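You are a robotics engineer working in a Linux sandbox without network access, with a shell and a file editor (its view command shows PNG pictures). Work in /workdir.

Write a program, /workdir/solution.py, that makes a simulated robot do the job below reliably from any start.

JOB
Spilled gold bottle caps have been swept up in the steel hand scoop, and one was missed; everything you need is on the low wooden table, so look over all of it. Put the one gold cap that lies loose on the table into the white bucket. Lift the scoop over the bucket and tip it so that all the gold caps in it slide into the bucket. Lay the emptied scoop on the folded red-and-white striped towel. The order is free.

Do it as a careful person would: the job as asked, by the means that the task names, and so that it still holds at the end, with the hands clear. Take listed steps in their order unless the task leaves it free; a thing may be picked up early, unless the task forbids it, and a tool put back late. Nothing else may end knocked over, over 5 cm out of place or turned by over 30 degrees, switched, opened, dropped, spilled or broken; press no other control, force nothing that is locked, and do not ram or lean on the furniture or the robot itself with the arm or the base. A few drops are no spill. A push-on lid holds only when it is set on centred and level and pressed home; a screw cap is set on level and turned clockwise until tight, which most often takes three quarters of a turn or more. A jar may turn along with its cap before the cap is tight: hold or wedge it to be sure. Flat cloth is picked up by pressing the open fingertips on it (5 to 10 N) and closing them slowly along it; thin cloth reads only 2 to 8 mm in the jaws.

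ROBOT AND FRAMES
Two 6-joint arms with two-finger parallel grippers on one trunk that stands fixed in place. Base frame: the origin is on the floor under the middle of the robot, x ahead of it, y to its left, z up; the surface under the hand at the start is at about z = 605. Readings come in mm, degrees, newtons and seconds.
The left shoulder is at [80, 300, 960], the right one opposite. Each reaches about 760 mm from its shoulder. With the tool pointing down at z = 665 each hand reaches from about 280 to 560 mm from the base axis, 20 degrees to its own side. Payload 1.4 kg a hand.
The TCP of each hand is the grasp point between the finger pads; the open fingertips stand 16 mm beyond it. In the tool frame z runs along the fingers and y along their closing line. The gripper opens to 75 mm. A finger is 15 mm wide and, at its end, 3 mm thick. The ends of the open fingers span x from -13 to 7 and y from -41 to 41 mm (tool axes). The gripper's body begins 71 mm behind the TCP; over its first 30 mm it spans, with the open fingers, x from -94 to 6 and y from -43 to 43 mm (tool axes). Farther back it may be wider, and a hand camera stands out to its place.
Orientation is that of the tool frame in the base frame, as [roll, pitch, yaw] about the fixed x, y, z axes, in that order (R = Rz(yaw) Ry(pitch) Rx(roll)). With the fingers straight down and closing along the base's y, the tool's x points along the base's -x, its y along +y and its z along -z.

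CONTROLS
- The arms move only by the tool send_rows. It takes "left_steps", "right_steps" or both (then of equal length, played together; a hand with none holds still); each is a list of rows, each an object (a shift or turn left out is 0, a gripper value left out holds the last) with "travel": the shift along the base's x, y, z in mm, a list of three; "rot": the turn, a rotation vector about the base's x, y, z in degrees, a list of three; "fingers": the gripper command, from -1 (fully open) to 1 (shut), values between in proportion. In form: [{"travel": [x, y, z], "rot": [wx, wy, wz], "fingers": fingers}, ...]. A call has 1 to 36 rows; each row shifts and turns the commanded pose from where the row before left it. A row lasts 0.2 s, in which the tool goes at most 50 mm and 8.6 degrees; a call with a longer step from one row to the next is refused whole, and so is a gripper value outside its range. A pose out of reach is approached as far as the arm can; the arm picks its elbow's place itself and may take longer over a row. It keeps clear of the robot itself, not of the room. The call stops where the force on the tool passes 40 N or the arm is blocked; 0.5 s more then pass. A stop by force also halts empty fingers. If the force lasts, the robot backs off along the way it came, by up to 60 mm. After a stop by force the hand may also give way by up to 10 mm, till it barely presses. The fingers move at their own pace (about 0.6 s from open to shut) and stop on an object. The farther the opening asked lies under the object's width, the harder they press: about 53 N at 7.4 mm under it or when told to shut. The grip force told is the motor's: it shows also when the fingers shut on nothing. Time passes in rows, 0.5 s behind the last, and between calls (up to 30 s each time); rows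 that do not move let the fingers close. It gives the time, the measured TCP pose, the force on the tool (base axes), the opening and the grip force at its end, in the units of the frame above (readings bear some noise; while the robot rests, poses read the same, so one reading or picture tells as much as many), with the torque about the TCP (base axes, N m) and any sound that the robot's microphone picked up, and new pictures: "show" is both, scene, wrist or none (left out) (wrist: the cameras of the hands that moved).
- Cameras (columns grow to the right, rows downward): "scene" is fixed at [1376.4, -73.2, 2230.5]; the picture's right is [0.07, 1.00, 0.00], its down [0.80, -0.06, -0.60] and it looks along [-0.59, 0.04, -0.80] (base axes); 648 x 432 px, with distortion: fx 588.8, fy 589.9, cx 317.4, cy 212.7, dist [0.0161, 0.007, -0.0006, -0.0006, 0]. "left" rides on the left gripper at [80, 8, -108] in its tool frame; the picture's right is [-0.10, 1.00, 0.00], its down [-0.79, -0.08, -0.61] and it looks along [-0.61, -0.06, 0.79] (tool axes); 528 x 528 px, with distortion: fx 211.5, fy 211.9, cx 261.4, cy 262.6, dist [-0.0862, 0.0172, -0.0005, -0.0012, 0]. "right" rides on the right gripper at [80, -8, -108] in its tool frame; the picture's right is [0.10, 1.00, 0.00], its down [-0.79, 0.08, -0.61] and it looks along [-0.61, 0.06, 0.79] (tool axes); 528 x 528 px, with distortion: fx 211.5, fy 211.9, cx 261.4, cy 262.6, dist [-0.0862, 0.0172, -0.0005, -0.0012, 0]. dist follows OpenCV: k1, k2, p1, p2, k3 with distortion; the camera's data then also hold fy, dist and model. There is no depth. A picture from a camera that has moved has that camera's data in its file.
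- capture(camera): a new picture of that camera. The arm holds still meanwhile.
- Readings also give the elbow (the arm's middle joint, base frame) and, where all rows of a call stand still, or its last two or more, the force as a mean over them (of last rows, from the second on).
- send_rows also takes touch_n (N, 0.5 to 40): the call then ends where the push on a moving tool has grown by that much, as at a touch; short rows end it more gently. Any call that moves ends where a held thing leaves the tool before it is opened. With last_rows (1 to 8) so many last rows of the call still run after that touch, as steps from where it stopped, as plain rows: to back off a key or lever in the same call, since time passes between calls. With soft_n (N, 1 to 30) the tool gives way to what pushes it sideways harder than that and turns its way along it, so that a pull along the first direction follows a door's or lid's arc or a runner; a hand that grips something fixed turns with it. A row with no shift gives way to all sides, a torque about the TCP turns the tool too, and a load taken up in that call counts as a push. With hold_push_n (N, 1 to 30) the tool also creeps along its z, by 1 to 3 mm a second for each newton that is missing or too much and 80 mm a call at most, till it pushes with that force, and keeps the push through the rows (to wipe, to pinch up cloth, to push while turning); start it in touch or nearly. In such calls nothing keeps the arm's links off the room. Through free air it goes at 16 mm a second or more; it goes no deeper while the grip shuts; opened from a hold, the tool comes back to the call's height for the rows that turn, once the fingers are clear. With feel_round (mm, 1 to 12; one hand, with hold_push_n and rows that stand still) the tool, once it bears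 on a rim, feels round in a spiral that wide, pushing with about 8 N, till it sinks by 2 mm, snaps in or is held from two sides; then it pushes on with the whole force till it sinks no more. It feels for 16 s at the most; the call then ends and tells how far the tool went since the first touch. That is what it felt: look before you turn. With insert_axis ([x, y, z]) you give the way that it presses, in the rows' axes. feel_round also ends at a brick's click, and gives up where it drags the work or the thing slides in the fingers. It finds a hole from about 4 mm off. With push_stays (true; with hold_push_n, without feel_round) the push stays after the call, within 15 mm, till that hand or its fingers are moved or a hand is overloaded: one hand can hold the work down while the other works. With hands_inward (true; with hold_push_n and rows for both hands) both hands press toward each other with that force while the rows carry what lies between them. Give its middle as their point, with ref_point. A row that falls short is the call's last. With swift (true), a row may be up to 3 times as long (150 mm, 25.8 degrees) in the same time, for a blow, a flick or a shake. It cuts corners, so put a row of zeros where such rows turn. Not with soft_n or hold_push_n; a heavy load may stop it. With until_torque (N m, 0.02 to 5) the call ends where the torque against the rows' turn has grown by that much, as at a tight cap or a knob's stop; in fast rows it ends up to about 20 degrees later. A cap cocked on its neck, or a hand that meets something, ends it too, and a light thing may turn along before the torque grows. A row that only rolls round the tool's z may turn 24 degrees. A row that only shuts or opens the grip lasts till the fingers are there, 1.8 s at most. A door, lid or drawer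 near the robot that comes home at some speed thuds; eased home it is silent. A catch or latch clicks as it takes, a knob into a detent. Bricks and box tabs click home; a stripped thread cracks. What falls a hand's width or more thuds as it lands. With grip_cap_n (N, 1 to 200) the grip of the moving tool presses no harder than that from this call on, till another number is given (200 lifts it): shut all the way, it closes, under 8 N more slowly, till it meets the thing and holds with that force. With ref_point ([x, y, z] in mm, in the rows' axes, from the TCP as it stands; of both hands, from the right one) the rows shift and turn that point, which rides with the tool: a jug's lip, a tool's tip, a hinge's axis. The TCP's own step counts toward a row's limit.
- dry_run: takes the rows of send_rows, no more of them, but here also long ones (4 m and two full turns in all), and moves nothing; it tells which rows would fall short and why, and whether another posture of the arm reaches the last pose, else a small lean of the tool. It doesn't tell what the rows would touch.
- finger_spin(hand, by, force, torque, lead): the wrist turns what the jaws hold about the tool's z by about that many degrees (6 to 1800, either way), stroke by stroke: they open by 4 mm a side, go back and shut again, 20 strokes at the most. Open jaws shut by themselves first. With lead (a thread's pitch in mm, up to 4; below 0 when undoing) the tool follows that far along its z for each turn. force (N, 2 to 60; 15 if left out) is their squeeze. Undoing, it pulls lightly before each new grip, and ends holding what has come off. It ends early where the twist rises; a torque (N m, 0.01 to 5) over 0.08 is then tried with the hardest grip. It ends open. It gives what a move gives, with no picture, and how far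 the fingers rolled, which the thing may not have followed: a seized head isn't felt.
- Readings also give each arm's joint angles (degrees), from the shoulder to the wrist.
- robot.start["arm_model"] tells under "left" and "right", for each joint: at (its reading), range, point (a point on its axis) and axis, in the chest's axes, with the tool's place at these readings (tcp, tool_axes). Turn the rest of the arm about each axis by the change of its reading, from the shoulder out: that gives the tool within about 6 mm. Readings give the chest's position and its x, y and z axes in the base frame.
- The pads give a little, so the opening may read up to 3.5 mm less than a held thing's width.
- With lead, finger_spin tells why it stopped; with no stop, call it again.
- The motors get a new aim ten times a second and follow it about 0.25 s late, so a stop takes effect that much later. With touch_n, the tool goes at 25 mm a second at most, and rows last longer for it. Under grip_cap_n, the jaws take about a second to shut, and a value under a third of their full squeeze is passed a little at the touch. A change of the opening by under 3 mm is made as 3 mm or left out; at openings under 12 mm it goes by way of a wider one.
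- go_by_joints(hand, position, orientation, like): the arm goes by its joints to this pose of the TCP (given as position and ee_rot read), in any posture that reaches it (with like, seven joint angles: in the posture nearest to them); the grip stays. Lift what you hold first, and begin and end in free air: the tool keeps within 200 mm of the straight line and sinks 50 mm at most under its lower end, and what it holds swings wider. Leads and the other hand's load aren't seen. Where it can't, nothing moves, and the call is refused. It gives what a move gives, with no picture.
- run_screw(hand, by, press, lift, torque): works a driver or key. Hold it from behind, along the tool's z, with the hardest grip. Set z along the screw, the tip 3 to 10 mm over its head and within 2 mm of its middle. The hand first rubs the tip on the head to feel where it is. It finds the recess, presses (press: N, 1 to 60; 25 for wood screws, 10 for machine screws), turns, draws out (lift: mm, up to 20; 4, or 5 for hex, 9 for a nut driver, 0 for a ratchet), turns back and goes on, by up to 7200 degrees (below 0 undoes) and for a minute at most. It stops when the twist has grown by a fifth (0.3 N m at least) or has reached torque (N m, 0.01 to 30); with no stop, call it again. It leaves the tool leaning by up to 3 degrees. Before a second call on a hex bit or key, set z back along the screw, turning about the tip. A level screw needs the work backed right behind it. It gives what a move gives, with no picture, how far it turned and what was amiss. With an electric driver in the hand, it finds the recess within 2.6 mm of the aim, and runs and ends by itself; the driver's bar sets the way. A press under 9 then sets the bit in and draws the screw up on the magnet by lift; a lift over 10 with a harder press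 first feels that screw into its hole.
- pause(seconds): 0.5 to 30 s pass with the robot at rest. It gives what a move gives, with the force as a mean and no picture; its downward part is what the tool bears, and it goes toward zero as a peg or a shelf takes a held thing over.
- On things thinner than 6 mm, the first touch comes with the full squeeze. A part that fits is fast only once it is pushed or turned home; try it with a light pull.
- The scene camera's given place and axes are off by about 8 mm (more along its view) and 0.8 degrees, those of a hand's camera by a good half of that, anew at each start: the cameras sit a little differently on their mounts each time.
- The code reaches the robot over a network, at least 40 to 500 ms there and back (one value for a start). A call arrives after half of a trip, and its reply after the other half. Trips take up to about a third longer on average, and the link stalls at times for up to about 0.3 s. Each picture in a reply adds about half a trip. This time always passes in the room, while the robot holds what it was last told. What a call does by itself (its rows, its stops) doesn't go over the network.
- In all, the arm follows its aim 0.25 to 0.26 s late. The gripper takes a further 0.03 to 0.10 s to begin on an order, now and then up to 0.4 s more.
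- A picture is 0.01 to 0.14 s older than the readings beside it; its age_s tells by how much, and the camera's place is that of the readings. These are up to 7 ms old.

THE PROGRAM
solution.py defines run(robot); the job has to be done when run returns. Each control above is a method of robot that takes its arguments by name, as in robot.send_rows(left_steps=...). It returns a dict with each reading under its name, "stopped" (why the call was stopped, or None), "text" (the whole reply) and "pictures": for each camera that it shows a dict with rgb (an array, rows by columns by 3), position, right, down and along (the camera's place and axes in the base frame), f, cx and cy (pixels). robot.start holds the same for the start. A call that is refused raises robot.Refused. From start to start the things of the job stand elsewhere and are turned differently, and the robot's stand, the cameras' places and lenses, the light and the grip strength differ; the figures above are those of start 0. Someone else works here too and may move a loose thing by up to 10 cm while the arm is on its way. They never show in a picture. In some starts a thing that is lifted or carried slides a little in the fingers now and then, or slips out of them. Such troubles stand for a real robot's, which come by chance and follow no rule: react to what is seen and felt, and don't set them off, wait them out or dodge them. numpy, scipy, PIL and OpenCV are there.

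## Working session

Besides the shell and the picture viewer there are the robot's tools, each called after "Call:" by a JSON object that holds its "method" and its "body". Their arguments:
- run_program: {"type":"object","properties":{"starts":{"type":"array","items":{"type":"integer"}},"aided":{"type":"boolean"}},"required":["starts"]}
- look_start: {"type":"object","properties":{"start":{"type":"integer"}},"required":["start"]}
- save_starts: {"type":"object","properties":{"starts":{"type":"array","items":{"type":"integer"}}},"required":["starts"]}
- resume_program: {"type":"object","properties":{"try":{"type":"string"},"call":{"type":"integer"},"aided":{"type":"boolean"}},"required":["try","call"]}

Start 0 reads:
time: 0.0
left_position: [396.3, 297.1, 885.5]
left_ee_rot: [-179.4, -0.1, 179.3]
left_contact_force: [0.0, -1.5, 0.5]
left_torque: [0.02, -0.04, 0.02]
left_finger_gap: 74.9
left_grasp_force: 0.0
left_joint angles: [0.3, 26.7, 0.0, 93.2, 60.2, 89.4, -0.4]
left_elbow: [199.1, 299.0, 1195.9]
right_position: [397.5, -303.0, 884.5]
right_ee_rot: [-179.6, 0.1, 180.0]
right_contact_force: [-0.2, 0.0, 0.0]
right_torque: [0.0, 0.0, 0.0]
right_finger_gap: 74.9
right_grasp_force: 0.0
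right_joint angles: [-0.3, 26.7, 0.0, 93.3, 59.8, 90.4, -0.3]
right_elbow: [199.1, -301.2, 1196.0]
chest position: [-0.1, 0.0, 960.0]
chest axes: [[1.0, 0.0, 0.0], [0.0, 1.0, 0.0], [0.0, 0.0, 1.0]]
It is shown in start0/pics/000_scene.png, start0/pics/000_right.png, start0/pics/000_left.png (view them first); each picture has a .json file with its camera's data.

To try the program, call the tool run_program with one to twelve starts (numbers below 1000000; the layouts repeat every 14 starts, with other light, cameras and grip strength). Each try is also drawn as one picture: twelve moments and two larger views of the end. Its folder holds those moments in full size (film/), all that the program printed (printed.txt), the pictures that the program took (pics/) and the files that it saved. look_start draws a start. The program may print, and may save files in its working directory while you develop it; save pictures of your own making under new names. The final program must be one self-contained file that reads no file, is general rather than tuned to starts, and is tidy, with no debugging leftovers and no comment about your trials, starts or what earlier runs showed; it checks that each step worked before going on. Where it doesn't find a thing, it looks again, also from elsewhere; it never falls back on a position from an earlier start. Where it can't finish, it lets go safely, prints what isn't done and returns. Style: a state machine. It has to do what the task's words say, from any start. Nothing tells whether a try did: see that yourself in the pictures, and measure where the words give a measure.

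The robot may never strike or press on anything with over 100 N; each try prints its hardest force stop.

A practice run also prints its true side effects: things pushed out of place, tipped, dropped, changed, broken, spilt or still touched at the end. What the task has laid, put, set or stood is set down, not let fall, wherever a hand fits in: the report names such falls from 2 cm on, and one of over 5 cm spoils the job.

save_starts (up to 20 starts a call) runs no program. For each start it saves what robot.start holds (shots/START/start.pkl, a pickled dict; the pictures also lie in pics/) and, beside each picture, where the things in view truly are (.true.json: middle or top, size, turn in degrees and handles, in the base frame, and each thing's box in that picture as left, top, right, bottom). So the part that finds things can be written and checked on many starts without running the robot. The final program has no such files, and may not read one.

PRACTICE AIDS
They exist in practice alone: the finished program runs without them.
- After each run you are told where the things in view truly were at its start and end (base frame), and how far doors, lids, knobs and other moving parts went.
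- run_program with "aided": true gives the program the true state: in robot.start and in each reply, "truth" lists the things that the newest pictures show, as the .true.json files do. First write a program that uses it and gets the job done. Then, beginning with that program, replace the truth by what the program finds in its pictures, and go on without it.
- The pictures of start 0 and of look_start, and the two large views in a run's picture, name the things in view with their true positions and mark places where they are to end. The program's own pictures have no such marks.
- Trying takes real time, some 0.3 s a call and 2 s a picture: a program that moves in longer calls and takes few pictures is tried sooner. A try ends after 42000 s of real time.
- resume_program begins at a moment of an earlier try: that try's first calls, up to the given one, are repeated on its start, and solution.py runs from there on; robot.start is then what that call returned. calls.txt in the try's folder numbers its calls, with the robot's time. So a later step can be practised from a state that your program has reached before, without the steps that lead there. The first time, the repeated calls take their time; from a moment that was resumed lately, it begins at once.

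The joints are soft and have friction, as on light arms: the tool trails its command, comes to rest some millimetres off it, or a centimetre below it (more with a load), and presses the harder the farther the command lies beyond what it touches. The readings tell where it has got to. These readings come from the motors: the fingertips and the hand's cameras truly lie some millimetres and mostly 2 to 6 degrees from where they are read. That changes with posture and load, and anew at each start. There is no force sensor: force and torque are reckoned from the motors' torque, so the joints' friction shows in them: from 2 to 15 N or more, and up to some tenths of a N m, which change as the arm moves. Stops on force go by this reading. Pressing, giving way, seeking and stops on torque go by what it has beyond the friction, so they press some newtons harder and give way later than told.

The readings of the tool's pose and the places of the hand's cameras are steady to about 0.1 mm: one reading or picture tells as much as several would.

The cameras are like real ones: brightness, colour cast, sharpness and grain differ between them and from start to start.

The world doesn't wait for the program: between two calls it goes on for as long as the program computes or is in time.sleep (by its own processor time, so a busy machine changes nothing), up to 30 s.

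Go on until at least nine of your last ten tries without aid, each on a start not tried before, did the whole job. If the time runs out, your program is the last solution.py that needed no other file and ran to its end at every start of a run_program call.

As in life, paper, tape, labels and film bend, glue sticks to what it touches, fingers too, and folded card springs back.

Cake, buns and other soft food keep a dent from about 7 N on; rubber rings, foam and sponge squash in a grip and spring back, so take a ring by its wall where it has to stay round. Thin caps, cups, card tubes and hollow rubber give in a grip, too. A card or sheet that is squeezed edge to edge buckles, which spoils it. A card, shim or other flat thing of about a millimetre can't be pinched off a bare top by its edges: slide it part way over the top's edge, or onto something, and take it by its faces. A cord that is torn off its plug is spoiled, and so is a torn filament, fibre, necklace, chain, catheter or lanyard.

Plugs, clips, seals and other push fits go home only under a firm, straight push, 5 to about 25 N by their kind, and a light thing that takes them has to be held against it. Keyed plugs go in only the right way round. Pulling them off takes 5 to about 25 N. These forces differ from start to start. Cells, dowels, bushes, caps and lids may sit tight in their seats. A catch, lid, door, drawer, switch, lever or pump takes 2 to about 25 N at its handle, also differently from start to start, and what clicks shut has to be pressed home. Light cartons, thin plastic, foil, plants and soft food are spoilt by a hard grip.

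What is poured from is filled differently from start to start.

```bash
cd /workdir; ls -laR . | head -50; cat start0/pics/*.json; nproc; free -g; python3 -c "import cv2, scipy, numpy; print(cv2.__version__, scipy.__version__, numpy.__version__)"; pip list 2>/dev/null
```

```text
.:
total 16
drwxr-xr-x  4 agent agent 4096 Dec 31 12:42 .
drwxr-xr-x 22 root  root  4096 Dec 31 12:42 ..
drwxr-xr-x  2 agent agent 4096 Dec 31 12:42 pics
drwxr-xr-x  3 agent agent 4096 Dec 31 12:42 start0

./pics:
total 8
drwxr-xr-x 2 agent agent 4096 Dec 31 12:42 .
drwxr-xr-x 4 agent agent 4096 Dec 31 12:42 ..

./start0:
total 12
drwxr-xr-x 3 agent agent 4096 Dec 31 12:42 .
drwxr-xr-x 4 agent agent 4096 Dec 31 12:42 ..
drwxr-xr-x 2 agent agent 4096 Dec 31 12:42 pics

./start0/pics:
total 1072
drwxr-xr-x 2 agent agent   4096 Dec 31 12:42 .
drwxr-xr-x 3 agent agent   4096 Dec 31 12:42 ..
-rw-r--r-- 1 agent agent    275 Jan  1  1970 000_left.json
-rw-r--r-- 1 agent agent 339251 Jan  1  1970 000_left.png
-rw-r--r-- 1 agent agent    276 Jan  1  1970 000_right.json
-rw-r--r-- 1 agent agent 339533 Jan  1  1970 000_right.png
-rw-r--r-- 1 agent agent    273 Jan  1  1970 000_scene.json
-rw-r--r-- 1 agent agent 395440 Jan  1  1970 000_scene.png
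{"position": [316.0, 306.7, 993.8], "right": [0.109, 0.994, -0.0112], "down": [0.7874, -0.0795, 0.6113], "along": [0.6067, -0.0756, -0.7913], "f": 211.5, "cx": 261.4, "cy": 262.6, "fy": 211.9, "dist": [-0.0862, 0.0172, -0.0005, -0.0012, 0], "model": "radial", "age_s": 0.041}{"position": [317.1, -309.7, 992.0], "right": [-0.0976, 0.9952, -0.0085], "down": [0.7851, 0.0821, 0.6139], "along": [0.6116, 0.0533, -0.7893], "f": 211.5, "cx": 261.4, "cy": 262.6, "fy": 211.9, "dist": [-0.0862, 0.0172, -0.0005, -0.0012, 0], "model": "radial", "age_s": 0.05}{"position": [1376.4, -73.2, 2230.5], "right": [0.0739, 0.9973, 0.0], "down": [0.8012, -0.0593, -0.5955], "along": [-0.5938, 0.044, -0.8034], "f": 588.8, "cx": 317.4, "cy": 212.7, "fy": 589.9, "dist": [0.0161, 0.007, -0.0006, -0.0006, 0], "model": "radial", "age_s": 0.049}2
               total        used        free      shared  buff/cache   available
Mem:               3           0           3           0           0           3
Swap:              0           0           0
4.12.0 1.16.1 2.3.5
```

View /workdir/start0/pics/000_scene.png

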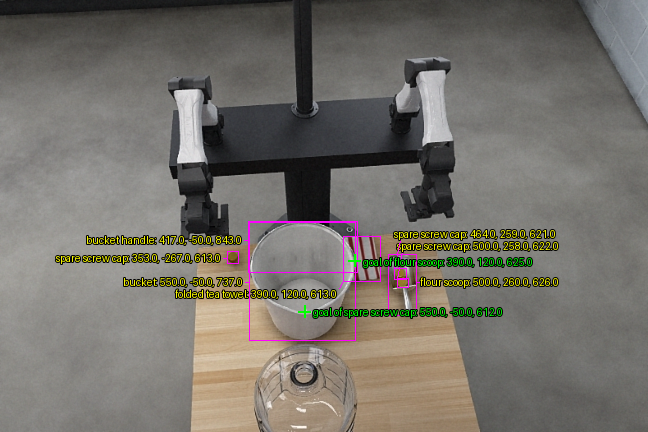

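View /workdir/start0/pics/000_right.png

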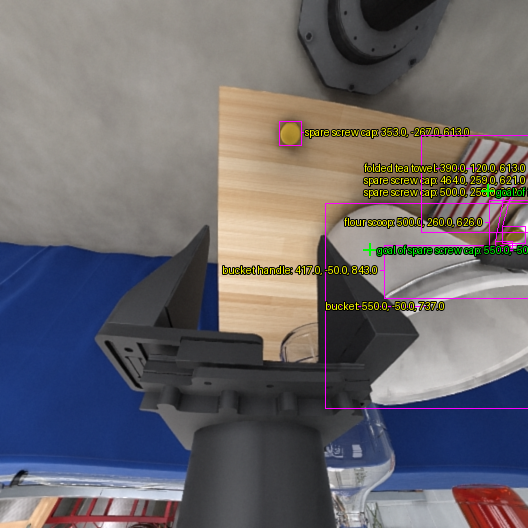

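View /workdir/start0/pics/000_left.png

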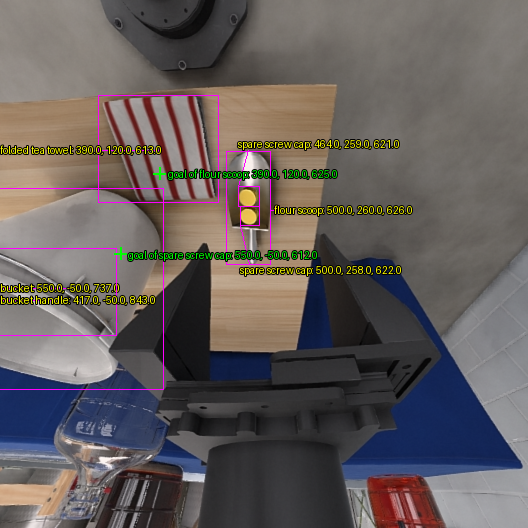

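Call:
{"method": "save_starts", "body": {"starts": [0,1,2,3,4,5,6,7,8,9,10,11,12,13,14,15,16,17,18,19]}}

```text
shots/0: start.pkl, pics/000_scene.true.json, pics/000_right.true.json, pics/000_left.true.json
shots/1: start.pkl, pics/000_scene.true.json, pics/000_right.true.json, pics/000_left.true.json
shots/2: start.pkl, pics/000_scene.true.json, pics/000_right.true.json, pics/000_left.true.json
shots/3: start.pkl, pics/000_scene.true.json, pics/000_right.true.json, pics/000_left.true.json
shots/4: start.pkl, pics/000_scene.true.json, pics/000_right.true.json, pics/000_left.true.json
shots/5: start.pkl, pics/000_scene.true.json, pics/000_right.true.json, pics/000_left.true.json
shots/6: start.pkl, pics/000_scene.true.json, pics/000_right.true.json, pics/000_left.true.json
shots/7: start.pkl, pics/000_scene.true.json, pics/000_right.true.json, pics/000_left.true.json
shots/8: start.pkl, pics/000_scene.true.json, pics/000_right.true.json, pics/000_left.true.json
shots/9: start.pkl, pics/000_scene.true.json, pics/000_right.true.json, pics/000_left.true.json
shots/10: start.pkl, pics/000_scene.true.json, pics/000_right.true.json, pics/000_left.true.json
shots/11: start.pkl, pics/000_scene.true.json, pics/000_right.true.json, pics/000_left.true.json
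shots/12: start.pkl, pics/000_scene.true.json, pics/000_right.true.json, pics/000_left.true.json
shots/13: start.pkl, pics/000_scene.true.json, pics/000_right.true.json, pics/000_left.true.json
shots/14: start.pkl, pics/000_scene.true.json, pics/000_right.true.json, pics/000_left.true.json
shots/15: start.pkl, pics/000_scene.true.json, pics/000_right.true.json, pics/000_left.true.json
shots/16: start.pkl, pics/000_scene.true.json, pics/000_right.true.json, pics/000_left.true.json
shots/17: start.pkl, pics/000_scene.true.json, pics/000_right.true.json, pics/000_left.true.json
shots/18: start.pkl, pics/000_scene.true.json, pics/000_right.true.json, pics/000_left.true.json
shots/19: start.pkl, pics/000_scene.true.json, pics/000_right.true.json, pics/000_left.true.json
```

```bash
cd /workdir; ls -R shots | head -40; cat shots/0/pics/*scene*.true.json
```

```text
shots:
0
1
10
11
12
13
14
15
16
17
18
19
2
3
4
5
6
7
8
9

shots/0:
pics
start.pkl

shots/0/pics:
000_left.json
000_left.png
000_left.true.json
000_right.json
000_right.png
000_right.true.json
000_scene.json
000_scene.png
000_scene.true.json

shots/1:
pics
start.pkl
{"time_s": 0.0, "things": [{"name": "spare screw cap", "centre": [353.0, -267.0, 613.0], "size": [32.0, 32.0, 16.0], "yaw": -49.0, "tilt": 0, "foot_top_z": [605.0, 621.0], "box": [227, 251, 238, 263]}, {"name": "bucket", "centre": [550.0, -50.0, 737.0], "size": [280.0, 276.0, 265.0], "yaw": -90.0, "tilt": 0, "foot_top_z": [605.0, 870.0], "box": [249, 222, 355, 340]}, {"name": "flour scoop", "centre": [500.0, 260.0, 626.0], "size": [219.0, 75.0, 41.0], "yaw": 0.0, "tilt": 0, "foot_top_z": [605.0, 646.0], "handles": [[565.0, 261.0, 630.0]], "box": [388, 254, 416, 315]}, {"name": "spare screw cap", "centre": [500.0, 258.0, 622.0], "size": [32.0, 32.0, 16.0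], "yaw": -90.0, "tilt": 8, "foot_top_z": [612.0, 632.0], "box": [397, 278, 408, 287]}, {"name": "spare screw cap", "centre": [464.0, 259.0, 621.0], "size": [32.0, 32.0, 16.0], "yaw": -90.0, "tilt": 11, "foot_top_z": [610.0, 632.0], "box": [394, 268, 406, 279]}, {"name": "folded tea towel", "centre": [390.0, 120.0, 613.0], "size": [158.0, 164.0, 17.0], "yaw": -90.0, "tilt": 0, "foot_top_z": [605.0, 622.0], "box": [343, 236, 380, 281]}, {"name": "bucket handle", "centre": [417.0, -50.0, 843.0], "handles": [[404.0, -50.0, 842.0]], "moves": "turns", "axis": [0.0, -1.0, 0.0], "pivot": [550.0, -50.0, 850.0], "now": 93.0, "shut_open": [93.0, -93.0], "box": [248, 221, 357, 272]}]}
```

```bash
cd /workdir; python3 -c "
import json,pickle
for s in range(20):
    d=json.load(open(f'shots/{s}/pics/000_scene.true.json'))
    st=pickle.load(open(f'shots/{s}/start.pkl','rb'))
    print('---',s, st['pictures']['scene']['position'], st['pictures']['scene']['f'], st['left_position'], st['right_position'], st['chest position'])
    for t in d['things']:
        print('  ',t['name'],t['centre'],t.get('size'),t.get('yaw'),t.get('tilt'),t.get('foot_top_z'),t.get('handles'), t.get('now',''))
"

```

```text
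--- 0 [1376.4  -73.2 2230.5] 588.8 [396.3, 297.1, 885.5] [397.5, -303.0, 884.5] [-0.1, 0.0, 960.0]
   spare screw cap [353.0, -267.0, 613.0] [32.0, 32.0, 16.0] -49.0 0 [605.0, 621.0] None 
   bucket [550.0, -50.0, 737.0] [280.0, 276.0, 265.0] -90.0 0 [605.0, 870.0] None 
   flour scoop [500.0, 260.0, 626.0] [219.0, 75.0, 41.0] 0.0 0 [605.0, 646.0] [[565.0, 261.0, 630.0]] 
   spare screw cap [500.0, 258.0, 622.0] [32.0, 32.0, 16.0] -90.0 8 [612.0, 632.0] None 
   spare screw cap [464.0, 259.0, 621.0] [32.0, 32.0, 16.0] -90.0 11 [610.0, 632.0] None 
   folded tea towel [390.0, 120.0, 613.0] [158.0, 164.0, 17.0] -90.0 0 [605.0, 622.0] None 
   bucket handle [417.0, -50.0, 843.0] None None None None [[404.0, -50.0, 842.0]] 93.0
--- 1 [1251.8  -23.3 1827.6] 588.8 [397.9, 302.6, 885.7] [396.4, -300.2, 884.3] [0.1, -0.1, 960.0]
   spare screw cap [444.0, -321.0, 613.0] [32.0, 32.0, 16.0] -10.0 0 [605.0, 621.0] None 
   bucket [500.0, -100.0, 737.0] [280.0, 276.0, 265.0] -90.0 0 [605.0, 870.0] None 
   flour scoop [450.0, 210.0, 626.0] [219.0, 75.0, 41.0] 0.0 0 [605.0, 646.0] [[515.0, 211.0, 630.0]] 
   spare screw cap [450.0, 208.0, 622.0] [32.0, 32.0, 16.0] -90.0 8 [612.0, 632.0] None 
   spare screw cap [414.0, 209.0, 621.0] [32.0, 32.0, 16.0] -90.0 11 [610.0, 632.0] None 
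   folded tea towel [340.0, 70.0, 613.0] [158.0, 164.0, 17.0] -90.0 0 [605.0, 622.0] None 
   bucket handle [367.0, -100.0, 843.0] None None None None [[354.0, -100.0, 842.0]] 93.0
--- 2 [-346.7  865.2 2140.2] 588.8 [398.8, 297.1, 885.5] [396.9, -302.3, 884.1] [0.1, 0.0, 959.8]
   spare screw cap [389.0, -207.0, 613.0] [32.0, 32.0, 16.0] -135.0 0 [605.0, 621.0] None 
   bucket [500.0, 0.0, 737.0] [280.0, 276.0, 265.0] -90.0 0 [605.0, 870.0] None 
   flour scoop [450.0, 310.0, 626.0] [219.0, 75.0, 41.0] 0.0 0 [605.0, 646.0] [[515.0, 311.0, 630.0]] 
   spare screw cap [450.0, 308.0, 622.0] [32.0, 32.0, 16.0] -90.0 8 [612.0, 632.0] None 
   spare screw cap [414.0, 309.0, 621.0] [32.0, 32.0, 16.0] -90.0 11 [610.0, 632.0] None 
   folded tea towel [340.0, 170.0, 613.0] [158.0, 164.0, 17.0] -90.0 0 [605.0, 622.0] None 
   bucket handle [367.0, 0.0, 843.0] None None None None [[354.0, 0.0, 842.0]] 93.0
--- 3 [-151.7  438.1 1497.4] 402.0 [396.9, 298.1, 885.4] [397.3, -302.1, 884.4] [0.1, -0.1, 960.0]
   spare screw cap [365.0, -329.0, 613.0] [32.0, 32.0, 16.0] 62.0 0 [605.0, 621.0] None 
   bucket [511.0, -127.0, 737.0] [280.0, 276.0, 265.0] -4.0 0 [605.0, 870.0] None 
   flour scoop [450.0, 260.0, 626.0] [219.0, 75.0, 41.0] 0.0 0 [605.0, 646.0] [[515.0, 261.0, 630.0]] 
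   spare screw cap [450.0, 258.0, 622.0] [32.0, 32.0, 16.0] -90.0 8 [612.0, 632.0] None 
   spare screw cap [414.0, 259.0, 621.0] [32.0, 32.0, 16.0] -90.0 11 [610.0, 632.0] None 
   folded tea towel [340.0, 120.0, 613.0] [158.0, 164.0, 17.0] -90.0 0 [605.0, 622.0] None 
   bucket handle [501.0, -259.0, 843.0] None None None None [[500.0, -272.0, 842.0]] 93.0
--- 4 [1353.5  181.9 1643.2] 588.8 [398.4, 297.1, 885.5] [396.6, -302.4, 884.5] [-0.0, -0.1, 959.9]
   spare screw cap [501.0, -229.0, 613.0] [32.0, 32.0, 16.0] 133.0 0 [605.0, 621.0] None 
   bucket [500.0, -50.0, 737.0] [280.0, 276.0, 265.0] -90.0 0 [605.0, 870.0] None 
   flour scoop [450.0, 260.0, 626.0] [219.0, 75.0, 41.0] 0.0 0 [605.0, 646.0] [[515.0, 261.0, 630.0]] 
   spare screw cap [450.0, 258.0, 622.0] [32.0, 32.0, 16.0] -90.0 8 [612.0, 632.0] None 
   spare screw cap [414.0, 259.0, 621.0] [32.0, 32.0, 16.0] -90.0 11 [610.0, 632.0] None 
   folded tea towel [340.0, 120.0, 613.0] [158.0, 164.0, 17.0] -90.0 0 [605.0, 622.0] None 
   bucket handle [367.0, -50.0, 843.0] None None None None [[354.0, -50.0, 842.0]] 93.0
--- 5 [-137.7 -758.3 2260.2] 588.8 [399.9, 299.6, 885.4] [396.4, -300.5, 884.4] [-0.1, 0.1, 959.9]
   spare screw cap [437.0, -258.0, 613.0] [32.0, 32.0, 16.0] 36.0 0 [605.0, 621.0] None 
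   bucket [550.0, -50.0, 737.0] [280.0, 276.0, 265.0] -90.0 0 [605.0, 870.0] None 
   flour scoop [500.0, 260.0, 626.0] [219.0, 75.0, 41.0] 0.0 0 [605.0, 646.0] [[565.0, 261.0, 630.0]] 
   spare screw cap [500.0, 258.0, 622.0] [32.0, 32.0, 16.0] -90.0 8 [612.0, 632.0] None 
   spare screw cap [464.0, 259.0, 621.0] [32.0, 32.0, 16.0] -90.0 11 [610.0, 632.0] None 
   folded tea towel [390.0, 120.0, 613.0] [158.0, 164.0, 17.0] -90.0 0 [605.0, 622.0] None 
   bucket handle [417.0, -50.0, 843.0] None None None None [[404.0, -50.0, 842.0]] 93.0
--- 6 [-203.1 -814.8 2209.5] 588.8 [397.8, 300.5, 884.3] [396.0, -301.3, 884.3] [0.0, -0.0, 959.8]
   spare screw cap [348.0, -255.0, 613.0] [32.0, 32.0, 16.0] 3.0 0 [605.0, 621.0] None 
   bucket [500.0, -50.0, 737.0] [280.0, 276.0, 265.0] -90.0 0 [605.0, 870.0] None 
   flour scoop [450.0, 260.0, 626.0] [219.0, 75.0, 41.0] 0.0 0 [605.0, 646.0] [[515.0, 261.0, 630.0]] 
   spare screw cap [450.0, 258.0, 622.0] [32.0, 32.0, 16.0] -90.0 8 [612.0, 632.0] None 
   spare screw cap [414.0, 259.0, 621.0] [32.0, 32.0, 16.0] -90.0 11 [610.0, 632.0] None 
   folded tea towel [340.0, 120.0, 613.0] [158.0, 164.0, 17.0] -90.0 0 [605.0, 622.0] None 
   bucket handle [367.0, -50.0, 843.0] None None None None [[354.0, -50.0, 842.0]] 93.0
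--- 7 [1075.3   70.4 1459.5] 454.3 [396.5, 299.0, 884.4] [397.5, -297.9, 884.2] [-0.1, -0.0, 960.0]
   spare screw cap [395.0, -201.0, 613.0] [32.0, 32.0, 16.0] 62.0 0 [605.0, 621.0] None 
   bucket [500.0, 0.0, 737.0] [280.0, 276.0, 265.0] -90.0 0 [605.0, 870.0] None 
   flour scoop [450.0, 310.0, 626.0] [219.0, 75.0, 41.0] 0.0 0 [605.0, 646.0] [[515.0, 311.0, 630.0]] 
   spare screw cap [450.0, 308.0, 622.0] [32.0, 32.0, 16.0] -90.0 8 [612.0, 632.0] None 
   spare screw cap [414.0, 309.0, 621.0] [32.0, 32.0, 16.0] -90.0 11 [610.0, 632.0] None 
   folded tea towel [340.0, 170.0, 613.0] [158.0, 164.0, 17.0] -90.0 0 [605.0, 622.0] None 
   bucket handle [367.0, 0.0, 843.0] None None None None [[354.0, 0.0, 842.0]] 93.0
--- 8 [ 211.9  940.5 1706.3] 543.6 [397.1, 300.4, 885.0] [395.2, -298.0, 884.0] [0.0, 0.1, 959.9]
   spare screw cap [317.0, -263.0, 613.0] [32.0, 32.0, 16.0] -74.0 0 [605.0, 621.0] None 
   bucket [500.0, -50.0, 737.0] [280.0, 276.0, 265.0] -90.0 0 [605.0, 870.0] None 
   flour scoop [450.0, 260.0, 626.0] [219.0, 75.0, 41.0] 0.0 0 [605.0, 646.0] [[515.0, 261.0, 630.0]] 
   spare screw cap [450.0, 258.0, 622.0] [32.0, 32.0, 16.0] -90.0 8 [612.0, 632.0] None 
   spare screw cap [414.0, 259.0, 621.0] [32.0, 32.0, 16.0] -90.0 11 [610.0, 632.0] None 
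   folded tea towel [340.0, 120.0, 613.0] [158.0, 164.0, 17.0] -90.0 0 [605.0, 622.0] None 
   bucket handle [367.0, -50.0, 843.0] None None None None [[354.0, -50.0, 842.0]] 93.0
--- 9 [  -8.4  742.  1816.8] 572.8 [396.7, 302.8, 885.7] [397.0, -302.6, 884.5] [0.0, 0.1, 960.2]
   spare screw cap [417.0, -272.0, 613.0] [32.0, 32.0, 16.0] -173.0 0 [605.0, 621.0] None 
   bucket [550.0, -100.0, 737.0] [280.0, 276.0, 265.0] -90.0 0 [605.0, 870.0] None 
   flour scoop [500.0, 210.0, 626.0] [219.0, 75.0, 41.0] 0.0 0 [605.0, 646.0] [[565.0, 211.0, 630.0]] 
   spare screw cap [500.0, 208.0, 622.0] [32.0, 32.0, 16.0] -90.0 8 [612.0, 632.0] None 
   spare screw cap [464.0, 209.0, 621.0] [32.0, 32.0, 16.0] -90.0 11 [610.0, 632.0] None 
   folded tea towel [390.0, 70.0, 613.0] [158.0, 164.0, 17.0] -90.0 0 [605.0, 622.0] None 
   bucket handle [417.0, -100.0, 843.0] None None None None [[404.0, -100.0, 842.0]] 93.0
--- 10 [1793.6   37.2 1851.1] 588.8 [397.1, 301.0, 886.0] [399.2, -302.8, 884.6] [-0.1, 0.1, 959.9]
   spare screw cap [523.0, -227.0, 613.0] [32.0, 32.0, 16.0] -90.0 0 [605.0, 621.0] None 
   bucket [600.0, -50.0, 737.0] [280.0, 276.0, 265.0] -90.0 0 [605.0, 870.0] None 
   flour scoop [550.0, 260.0, 626.0] [219.0, 75.0, 41.0] 0.0 0 [605.0, 646.0] [[615.0, 261.0, 630.0]] 
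   spare screw cap [550.0, 258.0, 622.0] [32.0, 32.0, 16.0] -90.0 8 [612.0, 632.0] None 
   spare screw cap [514.0, 259.0, 621.0] [32.0, 32.0, 16.0] -90.0 11 [610.0, 632.0] None 
   folded tea towel [440.0, 120.0, 613.0] [158.0, 164.0, 17.0] -90.0 0 [605.0, 622.0] None 
   bucket handle [467.0, -50.0, 843.0] None None None None [[454.0, -50.0, 842.0]] 93.0
--- 11 [ 970.6 -208.1 1557.8] 456.1 [398.0, 297.7, 885.1] [397.1, -297.3, 883.9] [0.0, -0.1, 960.0]
   spare screw cap [363.0, -215.0, 613.0] [32.0, 32.0, 16.0] -34.0 0 [605.0, 621.0] None 
   bucket [550.0, -50.0, 737.0] [280.0, 276.0, 265.0] -90.0 0 [605.0, 870.0] None 
   flour scoop [500.0, 260.0, 626.0] [219.0, 75.0, 41.0] 0.0 0 [605.0, 646.0] [[565.0, 261.0, 630.0]] 
   spare screw cap [500.0, 258.0, 622.0] [32.0, 32.0, 16.0] -90.0 8 [612.0, 632.0] None 
   spare screw cap [464.0, 259.0, 621.0] [32.0, 32.0, 16.0] -90.0 11 [610.0, 632.0] None 
   folded tea towel [390.0, 120.0, 613.0] [158.0, 164.0, 17.0] -90.0 0 [605.0, 622.0] None 
   bucket handle [417.0, -50.0, 843.0] None None None None [[404.0, -50.0, 842.0]] 93.0
--- 12 [1331.2   16.  1787.9] 588.8 [393.4, 301.0, 890.6] [398.4, -299.9, 885.7] [0.0, 0.2, 960.0]
   spare screw cap [530.0, -283.0, 613.0] [32.0, 32.0, 16.0] -80.0 0 [605.0, 621.0] None 
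   bucket [550.0, -50.0, 737.0] [280.0, 276.0, 265.0] -90.0 0 [605.0, 870.0] None 
   flour scoop [500.0, 260.0, 626.0] [219.0, 75.0, 41.0] 0.0 0 [605.0, 646.0] [[565.0, 261.0, 630.0]] 
   spare screw cap [500.0, 258.0, 622.0] [32.0, 32.0, 16.0] -90.0 8 [612.0, 632.0] None 
   spare screw cap [464.0, 259.0, 621.0] [32.0, 32.0, 16.0] -90.0 11 [610.0, 632.0] None 
   folded tea towel [390.0, 120.0, 613.0] [158.0, 164.0, 17.0] -90.0 0 [605.0, 622.0] None 
   bucket handle [417.0, -50.0, 843.0] None None None None [[404.0, -50.0, 842.0]] 93.0
--- 13 [ 887.8  316.7 1605.6] 423.3 [397.4, 302.5, 885.1] [398.1, -297.7, 884.1] [-0.1, 0.1, 959.9]
   spare screw cap [449.0, -345.0, 613.0] [32.0, 32.0, 16.0] 21.0 0 [605.0, 621.0] None 
   bucket [500.0, -50.0, 737.0] [280.0, 276.0, 265.0] -90.0 0 [605.0, 870.0] None 
   flour scoop [450.0, 260.0, 626.0] [219.0, 75.0, 41.0] 0.0 0 [605.0, 646.0] [[515.0, 261.0, 630.0]] 
   spare screw cap [450.0, 258.0, 622.0] [32.0, 32.0, 16.0] -90.0 8 [612.0, 632.0] None 
   spare screw cap [414.0, 259.0, 621.0] [32.0, 32.0, 16.0] -90.0 11 [610.0, 632.0] None 
   folded tea towel [340.0, 120.0, 613.0] [158.0, 164.0, 17.0] -90.0 0 [605.0, 622.0] None 
   bucket handle [367.0, -50.0, 843.0] None None None None [[354.0, -50.0, 842.0]] 93.0
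--- 14 [1049.1  -68.6 1516.8] 474.5 [397.1, 302.6, 886.0] [397.8, -301.5, 884.3] [0.0, 0.1, 960.1]
   spare screw cap [353.0, -267.0, 613.0] [32.0, 32.0, 16.0] -49.0 0 [605.0, 621.0] None 
   bucket [550.0, -50.0, 737.0] [280.0, 276.0, 265.0] -90.0 0 [605.0, 870.0] None 
   flour scoop [500.0, 260.0, 626.0] [219.0, 75.0, 41.0] 0.0 0 [605.0, 646.0] [[565.0, 261.0, 630.0]] 
   spare screw cap [500.0, 258.0, 622.0] [32.0, 32.0, 16.0] -90.0 8 [612.0, 632.0] None 
   spare screw cap [464.0, 259.0, 621.0] [32.0, 32.0, 16.0] -90.0 11 [610.0, 632.0] None 
   folded tea towel [390.0, 120.0, 613.0] [158.0, 164.0, 17.0] -90.0 0 [605.0, 622.0] None 
   bucket handle [417.0, -50.0, 843.0] None None None None [[404.0, -50.0, 842.0]] 93.0
--- 15 [1242.9  176.1 1812.6] 588.8 [397.1, 299.4, 884.9] [396.1, -300.1, 884.4] [-0.1, -0.1, 960.2]
   spare screw cap [444.0, -321.0, 613.0] [32.0, 32.0, 16.0] -10.0 0 [605.0, 621.0] None 
   bucket [500.0, -100.0, 737.0] [280.0, 276.0, 265.0] -90.0 0 [605.0, 870.0] None 
   flour scoop [450.0, 210.0, 626.0] [219.0, 75.0, 41.0] 0.0 0 [605.0, 646.0] [[515.0, 211.0, 630.0]] 
   spare screw cap [450.0, 208.0, 622.0] [32.0, 32.0, 16.0] -90.0 8 [612.0, 632.0] None 
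   spare screw cap [414.0, 209.0, 621.0] [32.0, 32.0, 16.0] -90.0 11 [610.0, 632.0] None 
   folded tea towel [340.0, 70.0, 613.0] [158.0, 164.0, 17.0] -90.0 0 [605.0, 622.0] None 
   bucket handle [367.0, -100.0, 843.0] None None None None [[354.0, -100.0, 842.0]] 93.0
--- 16 [1337.1   30.4 1695.3] 588.8 [399.5, 300.2, 885.4] [397.1, -297.6, 884.3] [0.2, 0.0, 959.9]
   spare screw cap [389.0, -207.0, 613.0] [32.0, 32.0, 16.0] -135.0 0 [605.0, 621.0] None 
   bucket [500.0, 0.0, 737.0] [280.0, 276.0, 265.0] -90.0 0 [605.0, 870.0] None 
   flour scoop [450.0, 310.0, 626.0] [219.0, 75.0, 41.0] 0.0 0 [605.0, 646.0] [[515.0, 311.0, 630.0]] 
   spare screw cap [450.0, 308.0, 622.0] [32.0, 32.0, 16.0] -90.0 8 [612.0, 632.0] None 
   spare screw cap [414.0, 309.0, 621.0] [32.0, 32.0, 16.0] -90.0 11 [610.0, 632.0] None 
   folded tea towel [340.0, 170.0, 613.0] [158.0, 164.0, 17.0] -90.0 0 [605.0, 622.0] None 
   bucket handle [367.0, 0.0, 843.0] None None None None [[354.0, 0.0, 842.0]] 93.0
--- 17 [ 479.2 -554.5 1658.8] 532.8 [397.1, 299.9, 885.8] [397.3, -302.9, 884.4] [0.0, -0.0, 959.9]
   spare screw cap [365.0, -329.0, 613.0] [32.0, 32.0, 16.0] 62.0 0 [605.0, 621.0] None 
   bucket [511.0, -127.0, 737.0] [280.0, 276.0, 265.0] -4.0 0 [605.0, 870.0] None 
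   flour scoop [450.0, 260.0, 626.0] [219.0, 75.0, 41.0] 0.0 0 [605.0, 646.0] [[515.0, 261.0, 630.0]] 
   spare screw cap [450.0, 258.0, 622.0] [32.0, 32.0, 16.0] -90.0 8 [612.0, 632.0] None 
   spare screw cap [414.0, 259.0, 621.0] [32.0, 32.0, 16.0] -90.0 11 [610.0, 632.0] None 
   folded tea towel [340.0, 120.0, 613.0] [158.0, 164.0, 17.0] -90.0 0 [605.0, 622.0] None 
   bucket handle [501.0, -259.0, 843.0] None None None None [[500.0, -272.0, 842.0]] 93.0
--- 18 [ 994.3  155.3 1533.8] 428.8 [398.5, 303.0, 885.7] [396.5, -302.8, 884.4] [0.0, 0.0, 960.1]
   spare screw cap [501.0, -229.0, 613.0] [32.0, 32.0, 16.0] 133.0 0 [605.0, 621.0] None 
   bucket [500.0, -50.0, 737.0] [280.0, 276.0, 265.0] -90.0 0 [605.0, 870.0] None 
   flour scoop [450.0, 260.0, 626.0] [219.0, 75.0, 41.0] 0.0 0 [605.0, 646.0] [[515.0, 261.0, 630.0]] 
   spare screw cap [450.0, 258.0, 622.0] [32.0, 32.0, 16.0] -90.0 8 [612.0, 632.0] None 
   spare screw cap [414.0, 259.0, 621.0] [32.0, 32.0, 16.0] -90.0 11 [610.0, 632.0] None 
   folded tea towel [340.0, 120.0, 613.0] [158.0, 164.0, 17.0] -90.0 0 [605.0, 622.0] None 
   bucket handle [367.0, -50.0, 843.0] None None None None [[354.0, -50.0, 842.0]] 93.0
--- 19 [ 236.9  734.2 1897.7] 586.3 [400.2, 297.6, 885.2] [396.3, -297.7, 883.9] [-0.0, -0.1, 960.2]
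   spare screw cap [437.0, -258.0, 613.0] [32.0, 32.0, 16.0] 36.0 0 [605.0, 621.0] None 
   bucket [550.0, -50.0, 737.0] [280.0, 276.0, 265.0] -90.0 0 [605.0, 870.0] None 
   flour scoop [500.0, 260.0, 626.0] [219.0, 75.0, 41.0] 0.0 0 [605.0, 646.0] [[565.0, 261.0, 630.0]] 
   spare screw cap [500.0, 258.0, 622.0] [32.0, 32.0, 16.0] -90.0 8 [612.0, 632.0] None 
   spare screw cap [464.0, 259.0, 621.0] [32.0, 32.0, 16.0] -90.0 11 [610.0, 632.0] None 
   folded tea towel [390.0, 120.0, 613.0] [158.0, 164.0, 17.0] -90.0 0 [605.0, 622.0] None 
   bucket handle [417.0, -50.0, 843.0] None None None None [[404.0, -50.0, 842.0]] 93.0
```

```bash
cd /workdir; python3 -c "
import json,pickle
st=pickle.load(open('shots/0/start.pkl','rb'))
for k,v in st.items():
    if k!='pictures': print(repr(k),v)
for k,v in st['pictures'].items(): print(k,{a:(b if a!='rgb' else b.shape) for a,b in v.items()})
from PIL import Image
W=Image.new('RGB',(648*3,432*3))
for g in range(2):
  for i in range(9):
    W.paste(Image.open(f'shots/{g*9+i}/pics/000_scene.png'),((i%3)*648,(i//3)*432))
  W.save(f'pics/scenes{g}.png')
"

```

```text
'stopped' None
'text' time: 0.0
left_position: [396.3, 297.1, 885.5]
left_ee_rot: [-179.4, -0.1, 179.3]
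left_contact_force: [0.0, -1.5, 0.5]
left_torque: [0.02, -0.04, 0.02]
left_finger_gap: 74.9
left_grasp_force: 0.0
left_joint angles: [0.3, 26.7, 0.0, 93.2, 60.2, 89.4, -0.4]
left_elbow: [199.1, 299.0, 1195.9]
right_position: [397.5, -303.0, 884.5]
right_ee_rot: [-179.6, 0.1, 180.0]
right_contact_force: [-0.2, 0.0, 0.0]
right_torque: [0.0, 0.0, 0.0]
right_finger_gap: 74.9
right_grasp_force: 0.0
right_joint angles: [-0.3, 26.7, 0.0, 93.3, 59.8, 90.4, -0.3]
right_elbow: [199.1, -301.2, 1196.0]
chest position: [-0.1, 0.0, 960.0]
chest axes: [[1.0, 0.0, 0.0], [0.0, 1.0, 0.0], [0.0, 0.0, 1.0]]
'time' 0.0
'left_position' [396.3, 297.1, 885.5]
'left_ee_rot' [-179.4, -0.1, 179.3]
'left_contact_force' [0.0, -1.5, 0.5]
'left_torque' [0.02, -0.04, 0.02]
'left_finger_gap' 74.9
'left_grasp_force' 0.0
'left_joint angles' [0.3, 26.7, 0.0, 93.2, 60.2, 89.4, -0.4]
'left_elbow' [199.1, 299.0, 1195.9]
'right_position' [397.5, -303.0, 884.5]
'right_ee_rot' [-179.6, 0.1, 180.0]
'right_contact_force' [-0.2, 0.0, 0.0]
'right_torque' [0.0, 0.0, 0.0]
'right_finger_gap' 74.9
'right_grasp_force' 0.0
'right_joint angles' [-0.3, 26.7, 0.0, 93.3, 59.8, 90.4, -0.3]
'right_elbow' [199.1, -301.2, 1196.0]
'chest position' [-0.1, 0.0, 960.0]
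'chest axes' [[1.0, 0.0, 0.0], [0.0, 1.0, 0.0], [0.0, 0.0, 1.0]]
'arm_model' {'left': {'at': [0.28, 26.7, 0.0, 93.24, 60.2, 89.42, -0.39], 'range': [[-148.0, 173.0], [-88.0, 118.0], [0.0, 0.0], [2.0, 175.0], [-88.0, 88.0], [2.0, 178.0], [-118.0, 118.0]], 'point': [[60.0, 300.0, -40.9], [80.0, 299.9, 0.0], [80.0, 299.9, 0.0], [198.6, 299.3, 235.8], [440.9, 298.1, 165.6], [480.2, 297.9, 91.5], [440.6, 297.8, 56.3]], 'axis': [[0.0, 0.0, -1.0], [0.0049, 1.0, 0.0], [0.0, 0.0, 0.0], [0.0049, 1.0, 0.0], [0.0049, 1.0, 0.0], [1.0, -0.0049, -0.0025], [0.0025, 0.0102, 0.9999]], 'slides': [False, False, False, False, False, False, False], 'tcp': [396.3, 297.0, -74.6], 'tool_axes': [[-0.9999, 0.0117, 0.0024], [0.0117, 0.9999, -0.0102], [-0.0025, -0.0102, -0.9999]]}, 'right': {'at': [-0.27, 26.74, 0.0, 93.35, 59.77, 90.42, -0.27], 'range': [[-148.0, 173.0], [-88.0, 118.0], [0.0, 0.0], [2.0, 175.0], [-88.0, 88.0], [2.0, 178.0], [-118.0, 118.0]], 'point': [[60.0, -300.0, -40.9], [80.0, -300.1, 0.0], [80.0, -300.1, 0.0], [198.8, -300.6, 235.8], [440.8, -301.8, 164.9], [480.5, -302.0, 91.0], [441.1, -302.1, 55.6]], 'axis': [[0.0, 0.0, 1.0], [0.0047, 1.0, 0.0], [0.0, 0.0, 0.0], [0.0047, 1.0, 0.0], [0.0047, 1.0, 0.0], [-1.0, 0.0047, -0.0026], [0.0026, -0.0073, -1.0]], 'slides': [False, False, False, False, False, False, False], 'tcp': [397.5, -303.0, -75.5], 'tool_axes': [[-1.0, 0.0001, -0.0026], [0.0001, 1.0, -0.0073], [0.0026, -0.0073, -1.0]]}}
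scene {'position': array([1376.4,  -73.2, 2230.5]), 'right': array([0.0739, 0.9973, 0.    ]), 'down': array([ 0.8012, -0.0593, -0.5955]), 'along': array([-0.5938,  0.044 , -0.8034]), 'f': 588.8, 'cx': 317.4, 'cy': 212.7, 'fy': 589.9, 'dist': array([ 0.0161,  0.007 , -0.0006, -0.0006,  0.    ]), 'model': 'radial', 'age_s': 0.049, 'rgb': (432, 648, 3)}
right {'position': array([ 317.1, -309.7,  992. ]), 'right': array([-0.0976,  0.9952, -0.0085]), 'down': array([0.7851, 0.0821, 0.6139]), 'along': array([ 0.6116,  0.0533, -0.7893]), 'f': 211.5, 'cx': 261.4, 'cy': 262.6, 'fy': 211.9, 'dist': array([-0.0862,  0.0172, -0.0005, -0.0012,  0.    ]), 'model': 'radial', 'age_s': 0.05, 'rgb': (528, 528, 3)}
left {'position': array([316. , 306.7, 993.8]), 'right': array([ 0.109 ,  0.994 , -0.0112]), 'down': array([ 0.7874, -0.0795,  0.6113]), 'along': array([ 0.6067, -0.0756, -0.7913]), 'f': 211.5, 'cx': 261.4, 'cy': 262.6, 'fy': 211.9, 'dist': array([-0.0862,  0.0172, -0.0005, -0.0012,  0.    ]), 'model': 'radial', 'age_s': 0.041, 'rgb': (528, 528, 3)}
```

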